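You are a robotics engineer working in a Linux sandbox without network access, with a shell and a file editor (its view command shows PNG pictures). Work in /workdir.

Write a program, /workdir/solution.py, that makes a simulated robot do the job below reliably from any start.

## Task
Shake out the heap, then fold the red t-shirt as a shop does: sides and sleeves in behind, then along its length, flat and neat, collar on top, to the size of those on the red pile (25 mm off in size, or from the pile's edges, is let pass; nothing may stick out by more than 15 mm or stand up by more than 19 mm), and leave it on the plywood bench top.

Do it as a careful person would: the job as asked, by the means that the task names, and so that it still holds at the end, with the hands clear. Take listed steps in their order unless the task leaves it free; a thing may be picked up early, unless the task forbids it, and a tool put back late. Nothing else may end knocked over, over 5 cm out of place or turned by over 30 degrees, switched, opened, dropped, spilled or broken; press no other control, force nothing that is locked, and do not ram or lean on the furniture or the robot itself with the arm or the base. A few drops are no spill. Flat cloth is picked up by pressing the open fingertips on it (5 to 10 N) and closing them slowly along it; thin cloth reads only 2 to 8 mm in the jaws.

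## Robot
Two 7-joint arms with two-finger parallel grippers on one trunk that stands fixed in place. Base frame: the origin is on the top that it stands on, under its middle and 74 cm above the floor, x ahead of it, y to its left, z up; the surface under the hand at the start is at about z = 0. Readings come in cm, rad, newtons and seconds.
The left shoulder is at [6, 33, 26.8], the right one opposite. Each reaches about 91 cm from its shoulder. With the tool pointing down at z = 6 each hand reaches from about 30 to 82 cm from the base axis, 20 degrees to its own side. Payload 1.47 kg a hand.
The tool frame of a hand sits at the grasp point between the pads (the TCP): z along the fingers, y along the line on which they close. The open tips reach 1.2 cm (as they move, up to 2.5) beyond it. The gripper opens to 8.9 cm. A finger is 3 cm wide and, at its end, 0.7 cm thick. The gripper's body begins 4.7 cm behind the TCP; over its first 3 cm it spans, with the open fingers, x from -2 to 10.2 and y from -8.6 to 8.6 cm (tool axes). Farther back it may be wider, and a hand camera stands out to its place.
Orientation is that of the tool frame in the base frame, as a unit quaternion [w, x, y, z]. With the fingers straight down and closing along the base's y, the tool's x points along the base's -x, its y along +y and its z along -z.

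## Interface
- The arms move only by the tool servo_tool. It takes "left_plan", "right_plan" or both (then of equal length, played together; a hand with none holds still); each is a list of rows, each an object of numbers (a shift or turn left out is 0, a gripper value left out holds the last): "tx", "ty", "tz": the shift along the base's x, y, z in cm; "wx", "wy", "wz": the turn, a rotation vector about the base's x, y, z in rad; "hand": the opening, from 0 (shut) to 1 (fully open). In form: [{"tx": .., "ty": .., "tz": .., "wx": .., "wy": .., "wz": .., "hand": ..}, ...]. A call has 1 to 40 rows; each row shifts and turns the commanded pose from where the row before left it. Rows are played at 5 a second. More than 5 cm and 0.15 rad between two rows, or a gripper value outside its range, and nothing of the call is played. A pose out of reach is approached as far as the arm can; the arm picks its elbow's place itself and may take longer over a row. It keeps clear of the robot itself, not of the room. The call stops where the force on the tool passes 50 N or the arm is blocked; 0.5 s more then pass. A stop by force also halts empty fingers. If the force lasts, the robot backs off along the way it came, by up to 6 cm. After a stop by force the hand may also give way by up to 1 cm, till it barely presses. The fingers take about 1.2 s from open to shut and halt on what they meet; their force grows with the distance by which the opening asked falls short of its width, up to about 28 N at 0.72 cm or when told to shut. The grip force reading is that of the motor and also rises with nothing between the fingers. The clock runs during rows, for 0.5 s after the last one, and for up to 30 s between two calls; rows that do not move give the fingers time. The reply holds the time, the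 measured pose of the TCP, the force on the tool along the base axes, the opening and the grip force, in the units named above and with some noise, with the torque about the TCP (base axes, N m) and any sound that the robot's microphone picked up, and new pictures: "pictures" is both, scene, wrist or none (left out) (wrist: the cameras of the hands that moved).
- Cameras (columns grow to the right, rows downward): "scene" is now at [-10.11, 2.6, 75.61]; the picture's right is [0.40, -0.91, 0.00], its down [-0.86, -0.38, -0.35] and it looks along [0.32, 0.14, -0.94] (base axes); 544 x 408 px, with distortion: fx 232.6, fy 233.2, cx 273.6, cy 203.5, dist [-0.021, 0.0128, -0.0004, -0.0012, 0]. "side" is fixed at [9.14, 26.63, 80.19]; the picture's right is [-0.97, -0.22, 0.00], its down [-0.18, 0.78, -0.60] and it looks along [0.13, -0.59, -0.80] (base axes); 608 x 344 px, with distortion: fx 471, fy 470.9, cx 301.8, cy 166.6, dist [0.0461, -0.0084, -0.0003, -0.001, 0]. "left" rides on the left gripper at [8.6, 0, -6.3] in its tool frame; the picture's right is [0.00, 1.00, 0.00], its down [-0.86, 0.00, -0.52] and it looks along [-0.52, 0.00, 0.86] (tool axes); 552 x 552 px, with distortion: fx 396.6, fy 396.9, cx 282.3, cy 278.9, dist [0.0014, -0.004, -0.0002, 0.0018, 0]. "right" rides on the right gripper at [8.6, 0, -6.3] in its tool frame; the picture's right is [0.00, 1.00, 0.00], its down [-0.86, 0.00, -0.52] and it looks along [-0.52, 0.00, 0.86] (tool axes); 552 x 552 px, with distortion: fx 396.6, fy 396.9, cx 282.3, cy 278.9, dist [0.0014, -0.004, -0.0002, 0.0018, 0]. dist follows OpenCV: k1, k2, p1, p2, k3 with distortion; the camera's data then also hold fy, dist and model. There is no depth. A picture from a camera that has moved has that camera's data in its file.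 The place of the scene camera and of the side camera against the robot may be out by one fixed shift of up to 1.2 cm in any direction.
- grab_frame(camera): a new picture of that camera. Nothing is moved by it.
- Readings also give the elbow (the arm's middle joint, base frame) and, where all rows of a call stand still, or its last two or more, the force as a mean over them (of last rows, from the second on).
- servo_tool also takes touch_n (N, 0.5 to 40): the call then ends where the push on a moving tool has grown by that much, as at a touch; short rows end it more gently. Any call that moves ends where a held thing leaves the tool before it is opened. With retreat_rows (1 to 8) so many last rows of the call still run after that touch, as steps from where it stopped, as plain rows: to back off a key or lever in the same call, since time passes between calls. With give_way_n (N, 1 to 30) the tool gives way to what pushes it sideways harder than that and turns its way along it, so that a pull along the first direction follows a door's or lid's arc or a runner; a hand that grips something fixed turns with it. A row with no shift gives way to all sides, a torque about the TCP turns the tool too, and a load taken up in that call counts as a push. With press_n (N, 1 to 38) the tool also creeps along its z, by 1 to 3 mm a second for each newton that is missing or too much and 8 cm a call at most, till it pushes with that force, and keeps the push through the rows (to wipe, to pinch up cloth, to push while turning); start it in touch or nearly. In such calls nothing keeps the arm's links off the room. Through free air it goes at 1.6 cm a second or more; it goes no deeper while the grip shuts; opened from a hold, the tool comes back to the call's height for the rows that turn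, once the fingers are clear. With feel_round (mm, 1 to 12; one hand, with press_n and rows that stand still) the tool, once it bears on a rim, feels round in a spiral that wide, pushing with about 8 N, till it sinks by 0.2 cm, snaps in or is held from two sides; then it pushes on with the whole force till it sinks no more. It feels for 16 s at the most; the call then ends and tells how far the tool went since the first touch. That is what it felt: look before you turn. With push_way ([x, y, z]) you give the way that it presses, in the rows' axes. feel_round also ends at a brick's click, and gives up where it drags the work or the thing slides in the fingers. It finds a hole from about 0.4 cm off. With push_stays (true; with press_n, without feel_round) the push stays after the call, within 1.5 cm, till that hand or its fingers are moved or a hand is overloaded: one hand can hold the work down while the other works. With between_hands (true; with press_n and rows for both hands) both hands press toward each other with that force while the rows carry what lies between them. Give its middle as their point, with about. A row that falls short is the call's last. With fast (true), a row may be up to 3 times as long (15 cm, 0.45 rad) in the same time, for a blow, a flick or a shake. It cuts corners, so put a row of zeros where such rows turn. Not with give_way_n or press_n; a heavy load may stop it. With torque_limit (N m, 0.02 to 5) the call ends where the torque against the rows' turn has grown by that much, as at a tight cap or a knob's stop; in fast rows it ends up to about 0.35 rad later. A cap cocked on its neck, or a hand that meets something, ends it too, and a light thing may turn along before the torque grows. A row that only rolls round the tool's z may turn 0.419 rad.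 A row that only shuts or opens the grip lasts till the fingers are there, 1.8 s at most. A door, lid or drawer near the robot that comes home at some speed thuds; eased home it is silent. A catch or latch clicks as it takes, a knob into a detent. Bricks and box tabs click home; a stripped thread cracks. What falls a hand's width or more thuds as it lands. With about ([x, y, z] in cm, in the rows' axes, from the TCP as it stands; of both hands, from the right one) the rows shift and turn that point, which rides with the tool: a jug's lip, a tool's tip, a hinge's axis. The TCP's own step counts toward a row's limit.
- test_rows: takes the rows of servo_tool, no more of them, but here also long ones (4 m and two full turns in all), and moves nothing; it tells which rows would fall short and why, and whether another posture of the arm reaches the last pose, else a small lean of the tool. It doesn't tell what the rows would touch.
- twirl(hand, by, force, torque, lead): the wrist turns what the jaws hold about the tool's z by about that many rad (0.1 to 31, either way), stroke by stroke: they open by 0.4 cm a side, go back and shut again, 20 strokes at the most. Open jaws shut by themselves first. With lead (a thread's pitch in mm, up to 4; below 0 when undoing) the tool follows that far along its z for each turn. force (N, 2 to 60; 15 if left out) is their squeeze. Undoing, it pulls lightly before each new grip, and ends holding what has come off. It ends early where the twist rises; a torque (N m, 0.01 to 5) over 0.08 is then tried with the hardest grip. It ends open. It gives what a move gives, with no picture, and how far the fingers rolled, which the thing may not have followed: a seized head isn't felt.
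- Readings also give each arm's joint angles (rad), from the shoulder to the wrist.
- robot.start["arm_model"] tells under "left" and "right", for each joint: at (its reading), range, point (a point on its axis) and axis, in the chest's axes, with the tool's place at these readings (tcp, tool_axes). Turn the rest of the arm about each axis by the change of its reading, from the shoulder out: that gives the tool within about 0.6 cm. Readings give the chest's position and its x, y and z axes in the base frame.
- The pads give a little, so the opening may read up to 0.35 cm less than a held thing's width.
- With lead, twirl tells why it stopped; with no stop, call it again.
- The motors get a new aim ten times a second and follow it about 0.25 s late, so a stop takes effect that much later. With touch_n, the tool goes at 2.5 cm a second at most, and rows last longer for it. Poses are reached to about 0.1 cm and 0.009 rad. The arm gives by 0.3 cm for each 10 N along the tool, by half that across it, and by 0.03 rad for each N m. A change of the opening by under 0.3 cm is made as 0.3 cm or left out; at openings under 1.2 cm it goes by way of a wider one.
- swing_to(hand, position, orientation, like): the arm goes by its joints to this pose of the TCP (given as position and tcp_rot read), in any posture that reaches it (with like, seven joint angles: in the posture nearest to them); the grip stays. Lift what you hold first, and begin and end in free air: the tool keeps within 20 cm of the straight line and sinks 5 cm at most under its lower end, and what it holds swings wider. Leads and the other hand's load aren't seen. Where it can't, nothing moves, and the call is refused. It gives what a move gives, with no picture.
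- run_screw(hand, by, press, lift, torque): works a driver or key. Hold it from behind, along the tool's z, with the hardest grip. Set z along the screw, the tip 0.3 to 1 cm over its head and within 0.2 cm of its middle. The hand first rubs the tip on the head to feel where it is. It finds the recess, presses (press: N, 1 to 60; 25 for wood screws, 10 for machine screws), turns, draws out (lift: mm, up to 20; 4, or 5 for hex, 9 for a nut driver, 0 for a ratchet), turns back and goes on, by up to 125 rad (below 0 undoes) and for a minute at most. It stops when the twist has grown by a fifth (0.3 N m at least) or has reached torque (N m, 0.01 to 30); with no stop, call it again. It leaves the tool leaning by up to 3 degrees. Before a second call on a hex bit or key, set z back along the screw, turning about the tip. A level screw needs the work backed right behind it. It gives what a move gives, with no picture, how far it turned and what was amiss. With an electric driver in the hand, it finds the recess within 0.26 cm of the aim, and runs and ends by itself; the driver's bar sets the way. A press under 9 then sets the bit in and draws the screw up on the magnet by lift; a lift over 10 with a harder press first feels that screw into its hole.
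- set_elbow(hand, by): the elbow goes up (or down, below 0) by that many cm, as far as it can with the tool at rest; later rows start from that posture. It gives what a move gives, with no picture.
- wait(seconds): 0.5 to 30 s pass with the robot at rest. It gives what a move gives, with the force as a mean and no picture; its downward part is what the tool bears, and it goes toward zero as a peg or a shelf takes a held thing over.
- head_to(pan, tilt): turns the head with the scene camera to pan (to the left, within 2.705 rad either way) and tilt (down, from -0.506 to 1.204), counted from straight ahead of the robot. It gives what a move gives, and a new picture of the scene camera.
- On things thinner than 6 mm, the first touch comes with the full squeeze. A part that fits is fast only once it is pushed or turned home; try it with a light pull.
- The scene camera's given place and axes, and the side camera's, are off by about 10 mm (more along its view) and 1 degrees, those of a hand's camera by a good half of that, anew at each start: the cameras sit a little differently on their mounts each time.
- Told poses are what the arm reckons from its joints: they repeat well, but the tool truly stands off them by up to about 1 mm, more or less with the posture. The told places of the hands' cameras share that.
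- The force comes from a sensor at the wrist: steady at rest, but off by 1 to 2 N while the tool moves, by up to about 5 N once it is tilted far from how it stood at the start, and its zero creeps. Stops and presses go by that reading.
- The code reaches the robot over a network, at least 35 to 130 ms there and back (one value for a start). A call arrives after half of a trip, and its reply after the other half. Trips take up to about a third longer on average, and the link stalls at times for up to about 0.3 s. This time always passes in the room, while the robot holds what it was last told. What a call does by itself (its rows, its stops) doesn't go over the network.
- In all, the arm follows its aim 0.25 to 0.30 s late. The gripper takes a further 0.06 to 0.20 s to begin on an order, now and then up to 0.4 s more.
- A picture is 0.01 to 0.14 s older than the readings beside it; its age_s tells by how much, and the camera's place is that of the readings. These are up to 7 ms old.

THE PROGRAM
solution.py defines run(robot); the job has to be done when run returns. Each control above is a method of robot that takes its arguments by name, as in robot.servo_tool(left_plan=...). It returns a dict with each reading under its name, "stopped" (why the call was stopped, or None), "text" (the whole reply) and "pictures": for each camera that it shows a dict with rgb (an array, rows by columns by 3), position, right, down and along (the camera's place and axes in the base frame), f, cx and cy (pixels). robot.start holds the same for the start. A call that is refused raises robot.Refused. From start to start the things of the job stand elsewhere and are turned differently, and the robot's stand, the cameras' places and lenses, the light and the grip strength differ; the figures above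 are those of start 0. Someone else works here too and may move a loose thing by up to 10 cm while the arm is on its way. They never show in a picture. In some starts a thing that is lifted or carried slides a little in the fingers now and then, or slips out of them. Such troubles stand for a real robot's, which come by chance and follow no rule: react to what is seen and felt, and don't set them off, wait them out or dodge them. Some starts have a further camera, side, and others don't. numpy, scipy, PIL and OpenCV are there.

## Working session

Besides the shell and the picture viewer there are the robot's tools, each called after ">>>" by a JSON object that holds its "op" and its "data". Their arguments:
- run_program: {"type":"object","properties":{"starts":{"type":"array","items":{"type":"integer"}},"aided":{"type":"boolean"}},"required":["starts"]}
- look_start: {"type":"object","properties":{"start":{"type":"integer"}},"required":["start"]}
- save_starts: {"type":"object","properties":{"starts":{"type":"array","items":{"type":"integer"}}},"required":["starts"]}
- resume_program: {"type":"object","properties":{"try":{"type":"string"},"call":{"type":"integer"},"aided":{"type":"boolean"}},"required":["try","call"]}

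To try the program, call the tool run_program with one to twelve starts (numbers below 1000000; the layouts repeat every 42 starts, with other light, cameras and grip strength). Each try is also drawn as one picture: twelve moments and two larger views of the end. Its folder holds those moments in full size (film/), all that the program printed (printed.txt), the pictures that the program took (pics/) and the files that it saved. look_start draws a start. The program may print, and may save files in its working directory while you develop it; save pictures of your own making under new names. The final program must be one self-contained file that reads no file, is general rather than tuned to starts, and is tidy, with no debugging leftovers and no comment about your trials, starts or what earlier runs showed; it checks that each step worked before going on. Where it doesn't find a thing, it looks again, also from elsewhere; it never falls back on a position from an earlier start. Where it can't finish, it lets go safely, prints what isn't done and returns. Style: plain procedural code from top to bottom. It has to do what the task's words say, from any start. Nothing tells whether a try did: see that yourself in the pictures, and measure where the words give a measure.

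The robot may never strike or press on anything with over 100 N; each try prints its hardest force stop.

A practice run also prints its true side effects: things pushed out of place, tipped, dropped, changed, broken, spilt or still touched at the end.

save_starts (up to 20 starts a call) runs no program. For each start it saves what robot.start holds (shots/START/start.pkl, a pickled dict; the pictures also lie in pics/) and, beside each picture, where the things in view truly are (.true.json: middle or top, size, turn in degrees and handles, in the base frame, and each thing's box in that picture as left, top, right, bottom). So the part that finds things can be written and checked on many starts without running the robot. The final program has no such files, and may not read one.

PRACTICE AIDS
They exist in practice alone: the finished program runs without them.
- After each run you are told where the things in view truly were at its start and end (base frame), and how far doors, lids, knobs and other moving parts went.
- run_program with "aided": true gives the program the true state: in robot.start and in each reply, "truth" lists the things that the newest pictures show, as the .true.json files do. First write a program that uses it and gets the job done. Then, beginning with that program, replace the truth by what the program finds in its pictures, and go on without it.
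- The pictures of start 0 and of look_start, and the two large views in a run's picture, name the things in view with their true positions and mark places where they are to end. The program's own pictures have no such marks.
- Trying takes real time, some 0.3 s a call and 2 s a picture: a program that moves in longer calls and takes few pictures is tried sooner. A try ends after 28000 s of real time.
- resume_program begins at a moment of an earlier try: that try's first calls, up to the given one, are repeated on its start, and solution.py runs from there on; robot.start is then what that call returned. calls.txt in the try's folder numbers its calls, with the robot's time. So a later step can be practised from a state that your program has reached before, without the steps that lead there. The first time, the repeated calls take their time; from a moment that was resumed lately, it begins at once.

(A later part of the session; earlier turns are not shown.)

>>> {"op": "run_program", "data": {"starts": [42,44,45,46,48,50,52,53,55,56,67,101], "aided": true}}

```text
start 42: the program ran to its end; ended at 320 s after 105 calls; force stops 0; side effects: none; picture: runs/030_start42/film.png
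truly, at the start (base frame, cm): plywood bench top top [34.0, -22.0, 0.0], turned -90.0 degrees; red t-shirt middle [18.6, -5.4, 4.6], its own corners (two of the hem, then the upper outer ends) [[8.8, -1.1, 0.2], [12.0, -3.0, 0.2], [9.0, -9.3, 3.0], [9.1, -8.0, 0.4]], the middle of its top edge [24.5, -7.5, 7.9], 13% lying open; washing basket middle [46.3, 27.1, 4.3], turned 151.0 degrees; folded red t-shirt middle [20.3, -65.0, 3.7], turned -82.0 degrees; folded red t-shirt middle [21.7, -63.6, 1.7], turned -85.0 degrees; shirt board middle [20.9, -64.6, 0.4], turned -83.0 degrees
truly, at the end (base frame, cm): plywood bench top top [34.0, -22.0, 0.0], turned -90.0 degrees; red t-shirt middle [63.6, 38.1, 1.5], its own corners (two of the hem, then the upper outer ends) [[46.1, 49.0, -9.8], [72.0, 49.4, -7.3], [48.2, 40.9, 1.7], [59.5, 34.8, 1.1]], the middle of its top edge [64.3, 23.8, 0.7], 19% lying open; washing basket middle [44.9, 29.5, 4.3], turned 152.0 degrees
Starting again: the fingers did not catch the shirt
Not done: the t-shirt is not folded as asked; the shoulders were not found

start 44: the program ran to its end; ended at 248 s after 82 calls; force stops 0; side effects: none; picture: runs/030_start44/film.png
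truly, at the start (base frame, cm): plywood bench top top [34.0, -27.0, 0.0], turned -90.0 degrees; red t-shirt middle [19.4, -11.6, 4.6], its own corners (two of the hem, then the upper outer ends) [[29.2, -15.9, 0.2], [26.0, -14.0, 0.2], [29.0, -7.7, 3.0], [28.9, -9.0, 0.4]], the middle of its top edge [13.6, -9.5, 7.9], 12% lying open; washing basket middle [33.4, 15.3, 4.3], turned 176.0 degrees; folded red t-shirt middle [16.6, -68.6, 3.7], turned -83.0 degrees; folded red t-shirt middle [18.0, -67.3, 1.7], turned -86.0 degrees
truly, at the end (base frame, cm): plywood bench top top [34.0, -27.0, 0.0], turned -90.0 degrees; red t-shirt middle [61.6, -1.2, 2.1], its own corners (two of the hem, then the upper outer ends) [[62.8, -36.1, 2.0], [56.0, -9.3, 2.7], [60.9, 22.6, 0.1], [42.8, -7.5, 0.7]], the middle of its top edge [71.1, 9.6, 0.2], 26% lying open; washing basket middle [32.5, 15.0, 4.3], turned 175.0 degrees
Not done: the t-shirt is not folded as asked; the shoulders were not found

start 45: the program ran to its end; ended at 355 s after 116 calls; force stops 0; side effects: none; picture: runs/030_start45/film.png
truly, at the start (base frame, cm): plywood bench top top [34.0, -27.0, 0.0], turned -90.0 degrees; red t-shirt middle [18.4, -9.5, 4.1], its own corners (two of the hem, then the upper outer ends) [[8.9, -10.8, 0.9], [19.2, -7.3, 0.1], [9.8, -20.2, 0.8], [10.9, -3.1, 0.1]], the middle of its top edge [29.0, -12.9, 0.4], 12% lying open; washing basket middle [37.3, 26.1, 4.3], turned 173.0 degrees; folded red t-shirt middle [22.4, -69.9, 3.7], turned -86.0 degrees; folded red t-shirt middle [23.9, -69.0, 1.7], turned -89.0 degrees
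truly, at the end (base frame, cm): plywood bench top top [34.0, -27.0, 0.0], turned -90.0 degrees; red t-shirt middle [55.8, -6.8, 0.8], its own corners (two of the hem, then the upper outer ends) [[38.9, 15.9, 0.1], [62.9, 30.6, 1.1], [34.1, -6.2, 0.9], [50.7, -33.9, 0.1]], the middle of its top edge [57.6, -35.1, 1.3], 56% lying open; washing basket middle [36.0, 26.8, 4.5], turned 173.0 degrees
Trying again: a move stopped in row 16 (right hand): the held thing left the tool
Not done: the t-shirt is not folded as asked; the shoulders were not found

start 46: the program ran to its end; ended at 393 s after 122 calls; force stops 0; side effects: none; picture: runs/030_start46/film.png
truly, at the start (base frame, cm): plywood bench top top [34.0, -27.0, 0.0], turned -90.0 degrees; red t-shirt middle [18.7, -10.4, 4.6], its own corners (two of the hem, then the upper outer ends) [[8.8, -6.1, 0.2], [12.0, -8.0, 0.2], [9.0, -14.3, 3.0], [9.1, -13.0, 0.4]], the middle of its top edge [24.5, -12.5, 7.9], 13% lying open; washing basket middle [43.2, 15.1, 4.3], turned 159.0 degrees; folded red t-shirt middle [15.6, -65.3, 3.7], turned -90.0 degrees; folded red t-shirt middle [17.3, -64.9, 1.7], turned -93.0 degrees
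truly, at the end (base frame, cm): plywood bench top top [34.0, -27.0, 0.0], turned -90.0 degrees; red t-shirt middle [42.6, -26.5, 1.2], its own corners (two of the hem, then the upper outer ends) [[35.5, -29.6, 0.1], [51.8, -28.3, 0.1], [39.1, -21.2, 0.3], [46.4, -17.0, 0.7]], the middle of its top edge [43.1, -6.7, 0.2], 31% lying open; washing basket middle [42.1, 15.1, 4.3], turned 159.0 degrees
The t-shirt is folded.

start 48: the program ran to its end; ended at 411 s after 131 calls; force stops 0; side effects: none; picture: runs/030_start48/film.png
truly, at the start (base frame, cm): plywood bench top top [21.0, -8.0, 0.0], turned 90.0 degrees; red t-shirt middle [36.3, -24.6, 4.6], its own corners (two of the hem, then the upper outer ends) [[46.2, -28.9, 0.2], [43.0, -27.0, 0.2], [46.0, -20.7, 3.0], [45.9, -22.1, 0.4]], the middle of its top edge [30.5, -22.5, 7.9], 13% lying open; folded red t-shirt middle [37.3, 22.5, 3.7], turned 94.0 degrees; washing basket middle [28.5, -57.2, 4.3], turned 29.0 degrees; folded red t-shirt middle [35.8, 21.6, 1.7], turned 92.0 degrees; shirt board middle [36.7, 22.1, 0.4], turned 93.0 degrees
truly, at the end (base frame, cm): plywood bench top top [21.0, -8.0, 0.0], turned 90.0 degrees; red t-shirt middle [42.4, -13.4, 1.2], its own corners (two of the hem, then the upper outer ends) [[51.2, -9.1, 0.2], [33.5, -9.6, 0.1], [48.3, -22.2, 0.6], [37.0, -19.5, 0.1]], the middle of its top edge [42.3, -32.5, 0.7], 29% lying open; folded red t-shirt middle [37.3, 22.5, 3.7], turned 94.0 degrees; folded red t-shirt middle [35.8, 21.6, 1.7], turned 92.0 degrees; shirt board middle [36.7, 22.1, 0.4], turned 93.0 degrees; washing basket middle [28.9, -57.0, 4.3], turned 29.0 degrees
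The t-shirt is folded.

start 50: the program ran to its end; ended at 376 s after 121 calls; force stops 0; side effects: none; picture: runs/030_start50/film.png
truly, at the start (base frame, cm): plywood bench top top [34.0, -27.0, 0.0], turned -90.0 degrees; red t-shirt middle [19.4, -11.6, 4.6], its own corners (two of the hem, then the upper outer ends) [[29.2, -15.9, 0.2], [26.0, -14.0, 0.2], [29.0, -7.7, 3.0], [28.9, -9.0, 0.4]], the middle of its top edge [13.5, -9.5, 7.9], 12% lying open; folded red t-shirt middle [23.6, -68.8, 3.7], turned -80.0 degrees; folded red t-shirt middle [25.0, -67.3, 1.7], turned -83.0 degrees; shirt board middle [24.2, -68.3, 0.4], turned -81.0 degrees; washing basket middle [35.9, 17.7, 4.3], turned -162.0 degrees
truly, at the end (base frame, cm): plywood bench top top [34.0, -27.0, 0.0], turned -90.0 degrees; red t-shirt middle [41.7, 2.0, 0.6], its own corners (two of the hem, then the upper outer ends) [[36.3, -34.0, 0.2], [53.7, -32.7, 0.2], [43.3, 16.5, 0.1], [45.8, 20.4, 0.8]], the middle of its top edge [39.6, 31.4, 0.2], 56% lying open; washing basket middle [36.8, 18.8, 5.4], turned -162.0 degrees
Folding the sides again: its width is off
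Folding the sides again: its width is off
Not done: the t-shirt is not folded as asked; the sides did not fold in neatly

start 52: the program ran to its end; ended at 486 s after 152 calls; force stops 0; side effects: none; picture: runs/030_start52/film.png
truly, at the start (base frame, cm): plywood bench top top [34.0, -27.0, 0.0], turned -90.0 degrees; red t-shirt middle [19.4, -11.6, 4.6], its own corners (two of the hem, then the upper outer ends) [[29.2, -15.9, 0.2], [26.0, -14.0, 0.2], [29.0, -7.7, 3.0], [28.9, -9.0, 0.4]], the middle of its top edge [13.5, -9.5, 7.9], 12% lying open; washing basket middle [40.6, 21.1, 4.3], turned 161.0 degrees; folded red t-shirt middle [17.5, -68.8, 3.7], turned -78.0 degrees; folded red t-shirt middle [18.8, -67.5, 1.7], turned -81.0 degrees; shirt board middle [18.1, -68.3, 0.4], turned -80.0 degrees
truly, at the end (base frame, cm): plywood bench top top [34.0, -27.0, 0.0], turned -90.0 degrees; red t-shirt middle [43.1, -23.3, 1.2], its own corners (two of the hem, then the upper outer ends) [[34.0, -24.9, 0.2], [52.2, -26.1, 0.1], [45.1, -19.5, 0.4], [45.5, -13.0, 0.5]], the middle of its top edge [45.4, -3.2, 0.2], 31% lying open; washing basket middle [40.2, 20.6, 4.3], turned 162.0 degrees
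The t-shirt is folded.

start 53: the program ran to its end; ended at 382 s after 117 calls; force stops 0; side effects: none; picture: runs/030_start53/film.png
truly, at the start (base frame, cm): plywood bench top top [21.0, 22.0, 0.0], turned 90.0 degrees; red t-shirt middle [36.4, 5.4, 4.6], its own corners (two of the hem, then the upper outer ends) [[46.2, 1.1, 0.2], [43.0, 3.0, 0.2], [46.0, 9.3, 3.0], [45.9, 7.9, 0.4]], the middle of its top edge [30.5, 7.5, 7.9], 13% lying open; folded red t-shirt middle [32.1, 62.0, 3.7], turned 89.0 degrees; folded red t-shirt middle [30.4, 61.7, 1.7], turned 87.0 degrees; washing basket middle [30.0, -20.6, 4.3], turned 12.0 degrees; shirt board middle [31.5, 61.6, 0.4], turned 88.0 degrees
truly, at the end (base frame, cm): plywood bench top top [21.0, 22.0, 0.0], turned 90.0 degrees; red t-shirt middle [42.8, 1.0, 0.6], its own corners (two of the hem, then the upper outer ends) [[29.6, 41.2, 0.2], [53.0, 27.0, 1.1], [54.0, -25.5, 2.0], [35.0, -5.9, 0.2]], the middle of its top edge [32.9, -26.9, 0.2], 72% lying open; washing basket middle [30.2, -20.8, 4.8], turned 11.0 degrees; folded red t-shirt middle [32.1, 62.0, 3.7], turned 89.0 degrees
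Not done: the t-shirt is not folded as asked; the sides did not fold in neatly

start 55: the program ran to its end; ended at 418 s after 135 calls; force stops 0; side effects: none; picture: runs/030_start55/film.png
truly, at the start (base frame, cm): plywood bench top top [34.0, -27.0, 0.0], turned -90.0 degrees; red t-shirt middle [19.6, -12.5, 4.1], its own corners (two of the hem, then the upper outer ends) [[29.1, -11.2, 0.9], [18.8, -14.7, 0.1], [28.2, -1.8, 0.8], [27.1, -18.9, 0.1]], the middle of its top edge [9.0, -9.1, 0.4], 12% lying open; folded red t-shirt middle [23.4, -66.0, 3.7], turned -82.0 degrees; washing basket middle [31.3, 19.8, 4.3], turned -163.0 degrees; folded red t-shirt middle [24.8, -64.6, 1.7], turned -84.0 degrees; shirt board middle [24.0, -65.5, 0.4], turned -83.0 degrees
truly, at the end (base frame, cm): plywood bench top top [34.0, -27.0, 0.0], turned -90.0 degrees; red t-shirt middle [49.0, 5.1, 0.7], its own corners (two of the hem, then the upper outer ends) [[66.5, -32.0, 0.3], [26.7, -27.8, 0.3], [18.4, 22.2, 0.1], [66.4, 20.6, 0.3]], the middle of its top edge [52.2, 34.6, 0.2], 74% lying open; washing basket middle [22.9, -63.0, 9.0], turned -164.0 degrees; folded red t-shirt middle [23.4, -66.0, 3.7], turned -82.0 degrees; folded red t-shirt middle [24.8, -64.6, 1.7], turned -84.0 degrees; shirt board middle [24.0, -65.5, 0.4], turned -83.0 degrees
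Starting again: a move stopped in row 10 (right hand): the held thing left the tool
Not done: the t-shirt is not folded as asked; the sides did not fold in neatly
Trying again: the basket's rim was missed
Trying again: the basket's rim was missed
Trying again: the basket's rim was missed
Trying again: the basket's rim was missed
Trying again: the basket's rim was missed
Not done: the bench is not left as it was; the basket could not be moved

start 56: the program ran to its end; ended at 311 s after 102 calls; force stops 0; side effects: none; picture: runs/030_start56/film.png
truly, at the start (base frame, cm): plywood bench top top [34.0, -27.0, 0.0], turned -90.0 degrees; red t-shirt middle [18.6, -10.4, 4.6], its own corners (two of the hem, then the upper outer ends) [[8.8, -6.1, 0.2], [12.0, -8.0, 0.2], [9.0, -14.3, 3.0], [9.1, -13.0, 0.4]], the middle of its top edge [24.5, -12.5, 7.9], 13% lying open; washing basket middle [45.9, 18.9, 4.3], turned 154.0 degrees; folded red t-shirt middle [24.3, -69.0, 3.7], turned -97.0 degrees; folded red t-shirt middle [25.9, -69.1, 1.7], turned -99.0 degrees; shirt board middle [25.0, -68.7, 0.4], turned -98.0 degrees
truly, at the end (base frame, cm): plywood bench top top [34.0, -27.0, 0.0], turned -90.0 degrees; red t-shirt middle [56.0, -1.2, 0.6], its own corners (two of the hem, then the upper outer ends) [[28.9, -19.7, 0.2], [62.1, -43.0, 1.6], [41.5, 0.4, 1.2], [43.7, 30.0, 0.1]], the middle of its top edge [64.0, 24.1, 0.6], 58% lying open; washing basket middle [45.4, 20.0, 4.7], turned 155.0 degrees
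Starting again: the fingers did not catch the shirt
Trying again: an arm has no room
Trying again: an arm has no room
Trying again: an arm has no room
Starting again: the shirt's end was not caught
Not done: the t-shirt is not folded as asked; the shoulders were not found

start 67: the program ran to its end; ended at 413 s after 118 calls; force stops 0; side effects: none; picture: runs/030_start67/film.png
truly, at the start (base frame, cm): plywood bench top top [21.0, 2.0, 0.0], turned 90.0 degrees; red t-shirt middle [36.6, -15.5, 4.1], its own corners (two of the hem, then the upper outer ends) [[46.1, -14.2, 0.9], [35.8, -17.7, 0.1], [45.2, -4.8, 0.8], [44.1, -21.9, 0.1]], the middle of its top edge [26.0, -12.1, 0.4], 12% lying open; washing basket middle [30.7, -53.6, 4.3], turned -4.0 degrees; folded red t-shirt middle [38.2, 33.6, 3.7], turned 90.0 degrees; folded red t-shirt middle [36.5, 33.3, 1.7], turned 87.0 degrees; shirt board middle [37.6, 33.2, 0.4], turned 89.0 degrees
truly, at the end (base frame, cm): plywood bench top top [21.0, 2.0, 0.0], turned 90.0 degrees; red t-shirt middle [41.3, -26.8, 0.7], its own corners (two of the hem, then the upper outer ends) [[55.8, 1.1, 1.8], [37.0, 14.3, 0.2], [48.7, -34.9, 0.1], [56.7, -48.3, 0.9]], the middle of its top edge [27.3, -55.6, 0.1], 54% lying open; folded red t-shirt middle [38.2, 33.6, 3.7], turned 90.0 degrees; folded red t-shirt middle [36.5, 33.3, 1.7], turned 87.0 degrees; shirt board middle [37.6, 33.2, 0.4], turned 89.0 degrees; washing basket middle [30.6, -53.9, 4.8], turned -4.0 degrees
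Starting again: the fingers did not catch the shirt
Folding the sides again: its width is off
Folding the sides again: something sticks out, its collar does not lie flat on top
Not done: the t-shirt is not folded as asked; the sides did not fold in neatly

start 101: the program ran to its end; ended at 315 s after 105 calls; force stops 0; side effects: none; picture: runs/030_start101/film.png
truly, at the start (base frame, cm): plywood bench top top [29.0, -27.0, 0.0], turned -90.0 degrees; red t-shirt middle [14.4, -11.6, 4.6], its own corners (two of the hem, then the upper outer ends) [[24.2, -15.9, 0.2], [21.0, -14.0, 0.2], [24.0, -7.7, 3.0], [23.9, -9.0, 0.4]], the middle of its top edge [8.6, -9.5, 7.9], 12% lying open; washing basket middle [36.0, 19.2, 4.3], turned 177.0 degrees; folded red t-shirt middle [12.8, -60.3, 3.7], turned -105.0 degrees; folded red t-shirt middle [14.2, -59.6, 1.7], turned -108.0 degrees; shirt board middle [13.5, -60.1, 0.4], turned -107.0 degrees
truly, at the end (base frame, cm): plywood bench top top [29.0, -27.0, 0.0], turned -90.0 degrees; red t-shirt middle [53.9, 5.4, 1.2], its own corners (two of the hem, then the upper outer ends) [[34.2, -17.5, 1.0], [60.1, -32.7, 2.9], [58.8, 11.1, 0.1], [32.6, 27.0, 0.3]], the middle of its top edge [57.8, 37.2, 1.2], 52% lying open; washing basket middle [36.5, 19.9, 4.6], turned 176.0 degrees
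Not done: the t-shirt is not folded as asked; the shoulders were not found
```

```bash
cd /workdir; cat dev/flow.py | head -30; for s in 42 44 45 46 48 50 52 53 55 56 67 101; do echo "== $s"; grep -E "^  (cuts|ribs|shoulders|spread|front|measured|relief|length fold|grip)|MISHAP" runs/030_start$s/log.txt | cut -c1-190; done
```

```text
"""python3 dev/flow.py RUN 'starts' : one line per event"""
import sys,re
for s in sys.argv[2].split():
    print('=====',s); last=''; out=[]; L=open(f'/workdir/runs/{sys.argv[1]}_start{s}/log.txt').read().splitlines()
    n=t=''
    for i,l in enumerate(L):
        m=re.match(r'#(\d+) \[ *(\d+) cpu [\d.]+\] ([\d.]+) (\S+) ?(\S*) ?(.*)',l)
        if m:
            n,real,t,rows,tag,rest=m.groups(); t=round(float(t))
            if rows=='6rows' and tag.startswith('pinch'):
                g=[re.search(r'^    (.) .* w ([\d.]+)/([\d.]+)',x) for x in L[i+1:i+3]]
                out.append(f"#{n}@{t} {tag.split('<')[-1] if 'take_tr' not in tag else tag.split('<')[2]}"[:60].replace('fold_shirt',tag.split('<')[1])+' '+' '.join(f'{x[1]}{x[2]}/{float(x[3]):.0f}' for x in g if x))
            if 'stopped' in rest and 'as much as' not in rest: out.append(f'\n  #{n}@{t} !!! {tag} {rest[:75]}')
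        elif l.startswith('  grip'): out.append('g:'+' '.join(l.split()[2:]))
        elif l.startswith('  length ') and 'fold' not in l: out.append('L'+l.split()[1]+'@'+str(abs(eval(l[l.index('['):])[0])))
        elif l.startswith('  cuts'): out.append(f'\n  #{n}@{t} cuts '+l[7:60]+'\n  ')
        elif l.startswith('  shoulders'): out.append(l.strip())
        elif l.startswith('  spread'): out.append(f'\n  #{n}@{t} spread '+re.sub(r'hem \[.*\] ','',l[l.index('fits'):])+'\n  ')
        elif l.startswith('  measured'): out.append(f'\n  #{n}@{t} measured '+re.sub(r"(\.\d\d)\d+",r"\1",l[l.index("'length"):l.index('spreads')].replace("'",''))+'\n  ')
        elif l.startswith('  relief'): out.append(l.strip())
        elif l.startswith('MISHAP'): out.append(f'\n  @{t} '+l[:90]+'\n  ')
    print('  '+re.sub(r'\n\s*\n','\n',' '.join(out)), '\n  end',t,'real',real)
== 42
MISHAP the fingers did not catch the shirt
  grip right S1 15.4
  grip left H0 3.0
  grip right S1 11.7
  cuts [(0, 0.0, 0.0), (0, 0.14, 0.0), (0, 0.0, 0.0)]
  grip left H1 3.1
  grip right S0 11.9
  cuts [(0, 0.0, 0.0), (0, 0.0, 0.0), (0, 0.02, 0.0)]
  grip left H0 4.6
  grip right S1 5.5
  cuts [(0, 0.02, 0.0), (0, 0.0, 0.0), (0, 0.0, 0.0)]
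  grip left H1 5.7
  grip right S0 15.1
  cuts [(0, 0.04, 0.1), (0, 0.0, 0.0), (0, 0.0, 0.0)]
MISHAP the shoulders were not found
== 44
  grip right H0 5.6
  grip left S1 4.3
  grip right S0 6.6
  cuts [(0, 0.0, 0.0), (0, 0.0, 0.3), (0, 0.0, 0.0)]
  grip left S1 1.7
  grip right S0 1.8
  cuts [(0, 0.06, 0.0), (0, 0.51, 0.2), (0, 0.01, 0.0)]
  grip left S1 2.2
  grip right H0 3.4
  cuts [(0, 0.19, 0.0), (0, 0.0, 2.1), (0, 0.0, 0.0)]
MISHAP the shoulders were not found
== 45
MISHAP a move stopped in row 16 (right hand): the held thing left the tool
  grip right H1 11.8
  grip left H0 1.1
  grip right S1 14.6
  cuts [(0, 0.0, 2.0), (0, 0.0, 0.0), (0, 0.0, 0.1)]
  grip left H1 4.8
  grip right S0 14.8
  cuts [(73, 0.83, 0.0), (67, 0.61, 0.0), (0, 0.18, 0.1)]
  grip left H0 5.6
  grip right S1 18.6
  cuts [(0, 0.0, 3.0), (0, 0.0, 0.0), (0, 0.0, 0.4)]
  grip left H1 6.1
  grip right S0 14.2
  cuts [(59, 0.66, 0.0), (0, 0.0, 0.2), (0, 0.43, 0.0)]
MISHAP the shoulders were not found
== 46
  grip right H1 14.1
  grip left H0 3.5
  grip right S1 13.0
  cuts [(0, 0.0, 0.0), (0, 0.0, 0.0), (0, 0.0, 0.0)]
  grip right S1 2.0
  grip left H0 2.4
  cuts [(118, 0.73, 1.0), (95, 0.79, 0.6), (88, 0.76, 0.4)]
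  ribs [1.5 1. ] turn -138.0 truly False
  shoulders [31.-13.j 57.-41.j] 0.2 0.0
  grip right H0 1.4
  spread (49.9-33.1j) 87.2 fits 0.97 off -1.2 area 2674 hem [26.1-29.7j 36.9-27.8j  4.6+13.2j] length 58.2 rib 0.9 False
  front False False
  spread (54.4-35.2j) 91.4 fits 0.97 off -5.0 area 2540 hem [31.9-34.6j 42.4-32.3j  3.2+11.9j] length 59.6 rib 3.3 True
  front True True
  measured {'middle': (41.8-1.3j), 'along': (-0.04+1j), 'length': 66.8, 'width': 28.8, 'beyond': 0.6, 'collar': 0.98, 'rib': 3.200000047683716, 'creases': 15.899999618530273} taper -0.3 neck
  length fold left (41.9-3.9j) 37.2 7.8
  measured {'middle': (43.1-23.8j), 'along': (-0.01+1j), 'length': 36.8, 'width': 30.6, 'beyond': 1.3, 'collar': 0.99, 'rib': 3.0, 'creases': 13.5} taper -2.6 neck (16.7-1j) spreads [[-1.5, 
  relief [1.2 1.6 2.6 3.2 3.6 4.1 4.2]
  relief [0.4 1.4 2.4 2.7 3.  3.3 3.3]
  measured {'middle': (43.1-23.8j), 'along': (-0.01+1j), 'length': 37.0, 'width': 31.0, 'beyond': 1.1, 'collar': 0.98, 'rib': 3.0999999046325684, 'creases': 8.800000190734863} taper -4.1 nec
MISHAP its width is off
== 48
  grip right H0 6.9
  grip left S1 1.6
  grip right H0 2.2
  cuts [(0, 0.0, 0.0), (0, 0.59, 0.0), (0, 0.0, 0.0)]
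  grip right H0 1.9
  grip left S1 3.4
  cuts [(0, 0.0, 0.2), (0, 0.0, 1.1), (0, 0.0, 2.1)]
  grip right H0 2.0
  grip left S1 2.9
  cuts [(132, 0.94, 4.1), (86, 0.81, 0.6), (0, 0.39, 0.0)]
  ribs [3.8 3.5] turn 137.0 truly True
  shoulders [55.-10.j 28.-37.j] 0.5 0.0
  grip left H0 2.1
  spread (51.8-3j) -90.3 fits 0.85 off 1.4 area 2316 hem [27.4 -4.8j 38.2 -6.5j  3.6-13.6j] length 59.2 rib 1.8 True
  front True True
  measured {'middle': (40.8-37.5j), 'along': (-0.02-1j), 'length': 67.1, 'width': 26.4, 'beyond': 1.4, 'collar': 0.99, 'rib': 2.299999952316284, 'creases': 8.399999618530273} taper -1.4 neck
  length fold left (40.9-34.9j) 34.5 10.5
  measured {'middle': (41.9-16.8j), 'along': (-0.02-1j), 'length': 35.7, 'width': 27.1, 'beyond': 3.7, 'collar': 0.98, 'rib': 2.5, 'creases': 10.399999618530273} taper -1.7 neck (16.1+0.4j) 
  relief [0.8 1.4 2.7 3.5 4.2 4.8 4.8]
  relief [0.4 1.  2.2 2.8 3.3 3.8 3.9]
  relief [0.8 1.2 2.  2.8 3.1 3.4 3.6]
  relief [0.6 1.  1.8 2.4 2.8 3.4 3.4]
  measured {'middle': (42.5-16.7j), 'along': (-0.05-1j), 'length': 35.8, 'width': 27.8, 'beyond': 3.6, 'collar': 0.97, 'rib': 2.4000000953674316, 'creases': 10.399999618530273} taper -4.3 ne
MISHAP something sticks out
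== 50
  grip right H0 4.4
  grip left S1 13.6
  grip right H0 1.7
  cuts [(0, 0.0, 0.4), (0, 0.0, 0.0), (0, 0.16, 0.0)]
  grip left S1 1.3
  grip right H0 1.2
  cuts [(112, 0.93, 0.0), (82, 0.68, 0.0), (78, 0.67, 0.6)]
  ribs [1.  2.3] turn 143.0 truly True
  shoulders [55.+33.j 31. +3.j] 0.3 0.0
  grip right H1 3.1
  spread (51.7-34.1j) 89.8 fits 0.93 off -1.0 area 2735 hem [25.3-33.2j 36.2-31.j   3. +15.5j] length 59.8 rib 1.4 True
  front True True
  measured {'middle': (41.2-1.3j), 'along': (-0.03+1j), 'length': 67.9, 'width': 30.9, 'beyond': 1.5, 'collar': 0.83, 'rib': 1.899999976158142, 'creases': 16.299999237060547} taper -2.5 neck
MISHAP its width is off
  spread (55.4-35.5j) 90.8 fits 0.97 off -3.3 area 2597 hem [29.7-34.9j 40.6-33.1j  2.6+14.7j] length 60.2 rib 1.0 False
  front False False
  spread (61.6-35.3j) 95.2 fits 0.97 off -4.4 area 2503 hem [31.1-34.6j 41.9-33.6j  3.4+19.4j] length 59.5 rib 1.3 True
  front True True
  measured {'middle': (41.3-1j), 'along': (-0.02+1j), 'length': 67.8, 'width': 31.0, 'beyond': 0.9, 'collar': 0.98, 'rib': 1.7000000476837158, 'creases': 19.200000762939453} taper -0.1 neck 
MISHAP its width is off
MISHAP the sides did not fold in neatly
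== 52
  grip right H0 7.3
  grip left S1 3.1
  grip right H0 2.8
  cuts [(0, 0.0, 0.1), (0, 0.0, 0.4), (0, 0.0, 0.0)]
  grip right H1 1.5
  grip left S0 13.5
  cuts [(0, 0.0, 0.5), (0, 0.0, 0.1), (0, 0.07, 0.6)]
  grip left S0 2.2
  grip right H1 1.1
  cuts [(132, 0.73, 5.0), (88, 0.68, 0.7), (78, 0.64, 0.5)]
  ribs [0.9 0.9] turn 141.0 truly False
  shoulders [54.+35.j 31. +6.j] 0.3 0.0
  grip right H0 2.2
  spread (51.8-33.1j) 89.8 fits 0.98 off 0.1 area 2637 hem [27. -31.1j 37.4-28.6j  4.5+14.4j] length 58.3 rib 0.8 False
  front False False
  spread (50.8-35.5j) 89.5 fits 0.93 off -4.5 area 2536 hem [31. -34.4j 41.8-32.j   3.5 +9.j ] length 59.6 rib 2.1 True
  front True True
  measured {'middle': (40.7-1.7j), 'along': (-0.05+1j), 'length': 66.2, 'width': 28.3, 'beyond': 1.1, 'collar': 0.97, 'rib': 2.0, 'creases': 9.300000190734863} taper -2.4 neck (31.3-0.2j) sp
  length fold left (40.9-5.1j) 33.0 12.0
  measured {'middle': (42.3-20.9j), 'along': (-0.04+1j), 'length': 37.0, 'width': 30.4, 'beyond': 1.3, 'collar': 0.91, 'rib': 2.5999999046325684, 'creases': 9.399999618530273} taper -7.1 nec
  relief [0.6 1.3 2.2 3.5 3.9 4.5 4.5]
  relief [0.4 1.  2.  2.7 3.  3.5 5.4]
  relief [0.6 1.2 2.  2.7 3.  3.5 3.6]
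  relief [0.6 1.1 1.8 2.5 2.9 3.3 3.5]
  measured {'middle': (42.5-20.8j), 'along': (-0.04+1j), 'length': 37.2, 'width': 30.7, 'beyond': 1.0, 'collar': 0.92, 'rib': 2.5, 'creases': 9.399999618530273} taper -6.5 neck (17-2.7j) spr
== 53
  grip right H0 4.1
  grip left S1 7.1
  grip right H0 4.0
  cuts [(0, 0.0, 1.3), (0, 0.0, 1.7), (0, 0.0, 0.5)]
  grip right H0 5.0
  grip left S1 2.4
  cuts [(69, 0.78, 0.0), (0, 0.56, 6.8), (0, 0.52, 0.2)]
  grip right S0 1.6
  grip left S1 2.6
  cuts [(0, 0.0, 0.0), (0, 0.0, 0.0), (0, 0.43, 0.0)]
  grip right H0 2.0
  grip left S1 2.0
  cuts [(122, 0.83, 7.2), (71, 0.76, 0.0), (0, 0.48, 0.0)]
  ribs [3.4 3.2] turn 139.0 truly True
  shoulders [58.+27.j 33. -4.j] 0.2 0.0
  grip left H0 3.2
  spread (57.6+34j) -108.6 fits 0.92 off 5.1 area 2291 hem [27.6+32.2j 38.3+31.3j  8.7-17.4j] length 54.1 rib 1.1 True
  front True True
  spread (49.8+37.8j) -91.0 fits 0.96 off 5.3 area 2533 hem [30. +41.7j 39.9+37.2j  0.8 -9.8j] length 62.2 rib 0.7 False
  front False False
MISHAP the sides did not fold in neatly
== 55
  grip right S1 3.5
  grip left H0 2.0
  grip right S1 2.0
  cuts [(139, 0.89, 5.9), (94, 0.78, 0.4), (0, 0.53, 0.1)]
  ribs [2.  1.3] turn -136.0 truly False
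  shoulders [34. -3.j 61.-30.j] 0.2 0.0
MISHAP a move stopped in row 10 (right hand): the held thing left the tool
  grip left S0 8.9
  grip right H0 4.0
  grip left S0 2.8
  cuts [(75, 0.85, 0.0), (67, 0.69, 0.0), (66, 0.64, 0.0)]
  grip right S1 2.6
  grip left H0 3.6
  cuts [(116, 0.9, 2.7), (86, 0.8, 0.2), (0, 0.0, 0.8)]
  ribs [2.  1.2] turn -144.0 truly False
  shoulders [36. -1.j 59.-34.j] 0.2 0.0
  grip right H0 1.3
  spread (58-31.8j) 93.8 fits 0.97 off -0.2 area 2626 hem [27.4-28.1j 38.2-27.4j  5.7+19.5j] length 57.3 rib 1.1 False
  front True False
MISHAP the sides did not fold in neatly
MISHAP the basket's rim was missed
MISHAP the basket's rim was missed
MISHAP the basket's rim was missed
MISHAP the basket's rim was missed
MISHAP the basket's rim was missed
== 56
MISHAP the fingers did not catch the shirt
  grip right H1 15.7
  grip left H0 3.0
  grip right S1 2.6
  cuts [(137, 0.87, 6.9), (92, 0.81, 0.7), (0, 0.45, 0.3)]
  ribs [1.  1.1] turn -139.0 truly False
  shoulders [33. -1.j 58.-31.j] 0.2 0.0
MISHAP the shirt's end was not caught
  grip left S0 13.0
  grip right H1 1.8
  grip left S0 6.7
  cuts [(0, 0.0, 0.4), (0, 0.0, 0.4), (0, 0.0, 0.0)]
MISHAP the shoulders were not found
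== 67
  grip right S1 1.9
  grip left H0 2.0
  grip right S1 2.7
  cuts [(130, 0.98, 4.1), (91, 0.77, 0.2), (0, 0.48, 0.0)]
  ribs [0.6 0.7] turn -140.0 truly False
  shoulders [29.-26.j 54.-55.j] 0.2 0.0
MISHAP the fingers did not catch the shirt
  grip left H0 2.1
  grip right S1 2.6
  grip left H0 3.8
  cuts [(140, 0.99, 8.4), (87, 0.79, 0.2), (0, 0.29, 0.8)]
  ribs [0.7 0.6] turn -140.0 truly False
  shoulders [30.-28.j 54.-57.j] 0.3 0.0
  grip left H1 1.1
  spread (42.2+12.7j) -83.7 fits 0.97 off 0.5 area 2326 hem [26.4+9.3j 36.3+4.5j  7.5-6.7j] length 55.9 rib 0.9 False
  front False False
  spread (52.7+10.9j) -89.1 fits 0.98 off 1.5 area 2342 hem [30.4 +9.7j 41.1 +7.4j  3.3-11.6j] length 59.6 rib 2.6 True
  front True True
  measured {'middle': (41.7-23.8j), 'along': (-0.04-1j), 'length': 68.4, 'width': 29.2, 'beyond': 1.8, 'collar': 1.0, 'rib': 3.0999999046325684, 'creases': 11.699999809265137} taper -0.4 nec
MISHAP its width is off
  spread (61.9+10j) -108.0 fits 0.88 off 3.2 area 2127 hem [36.5+11.2j 46.9 +7.5j  7. -13.5j] length 55.8 rib 0.6 False
  front False False
  spread (58.2+13.2j) -93.0 fits 0.86 off 2.5 area 2524 hem [32.2+14.3j 42.4+11.1j  2.9-15.7j] length 59.9 rib 0.8 True
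  front True True
  measured {'middle': (42.3-25j), 'along': (0.05-1j), 'length': 66.8, 'width': 28.3, 'beyond': 6.1, 'collar': 0.86, 'rib': 0.800000011920929, 'creases': 14.300000190734863} taper 9.5 neck (3
MISHAP something sticks out, its collar does not lie flat on top
MISHAP the sides did not fold in neatly
== 101
  grip right H0 5.0
  grip left S1 9.9
  grip right H0 3.9
  cuts [(0, 0.0, 0.7), (0, 0.0, 0.2), (0, 0.0, 0.4)]
  grip right H0 3.1
  grip left S1 15.9
  cuts [(0, 0.0, 0.0), (0, 0.43, 0.7), (0, 0.12, 0.0)]
  grip right H0 4.3
  grip left S1 7.2
  cuts [(0, 0.0, 0.0), (0, 0.0, 0.0), (0, 0.0, 0.0)]
  grip right H1 4.7
  grip left S0 2.6
  cuts [(0, 0.0, 9.8), (0, 0.0, 0.0), (0, 0.35, 0.0)]
MISHAP the shoulders were not found
```

```bash
cd /workdir; export OPENBLAS_NUM_THREADS=1; cat dev/spr.py; TAG='find_shirt<shake_by' COLS=6 python3 dev/spr.py 030 '42 44 45 46 48 50 52 53 101'
```

```text
"""python3 dev/spr.py RUN 'starts': each spread, with the grips that followed"""
exec(open('/workdir/dev/tops.py').read().split("if __name__")[0])
ims=[]; step=float(os.environ.get('STEP',0.25))
for s in sys.argv[2].split():
    calls=open_run(f'{sys.argv[1]}_start{s}')
    for k,r in enumerate(calls[:-1]):
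        if not('look_down' in r['tag'] and re.search(os.environ.get('TAG','lay_spread|lay_strip|fold_length|pat_flat'),r['tag']) and r['pictures']): continue
        if 'look_down' in calls[k-1]['tag'] and (calls[k-1]['pictures'] or 'look_down' in calls[k-2]['tag']): continue
        at_call(calls,k); ROOM.update(r['ROOM']); c=ROOM['middle']
        im=top(r,step=step,yr=(c+44,c-44),xr=(10,72))
        px=lambda z:(int((c+44-z.imag)/step),int((72-z.real)/step))
        for q in calls[k+1:k+7]:
            if q['tag'].startswith('6rows pinch') or (q['args'] or {}).get('press_n'):
                at_call(calls,q['n'])
                for h in HANDS:
                    if h+'_plan' in q['args']:
                        z,j=flat(tips(h)),flat(pose(h)[1][:,1]); cv2.line(im,px(z-2.2*j),px(z+2.2*j),(255,255,255),2)
                        cv2.putText(im,f"{NOW[h+'_grip_width']}/{NOW[h+'_grasp_force']:.0f}",px(z-4-1j),0,0.35,(255,255,255),1)
                break
        ims.append(label(im,f'{s} #{k}'))
sheet(ims,int(os.environ.get('COLS',5)))
```

View /workdir/dev/t.png

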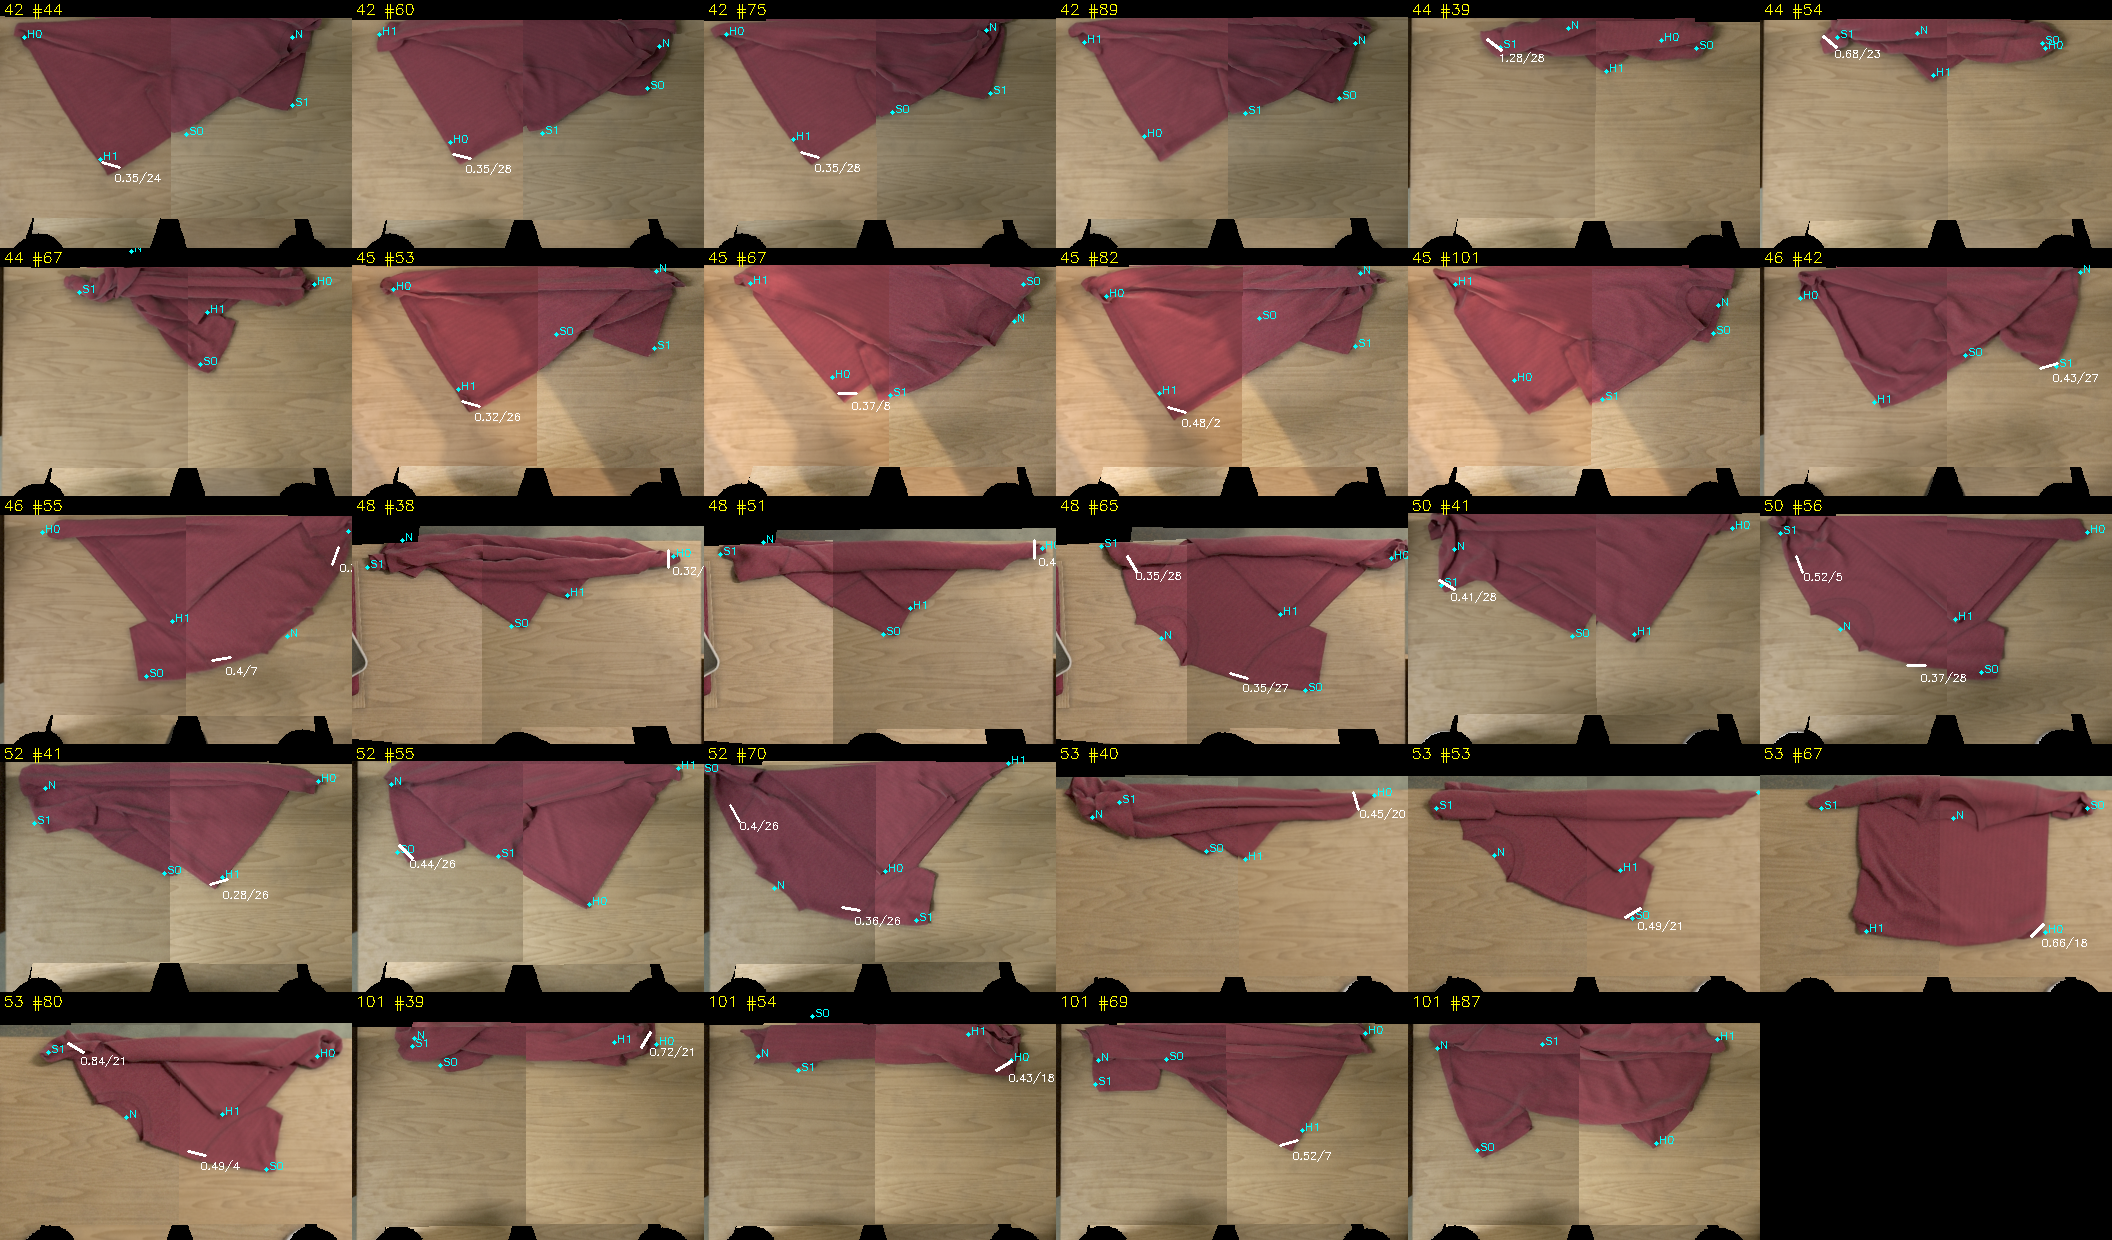

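```bash
cd /workdir; export OPENBLAS_NUM_THREADS=1; COLS=6 python3 dev/spr.py 030 '46 48 52 50 53 55 67'
```

```text
(no output)
```

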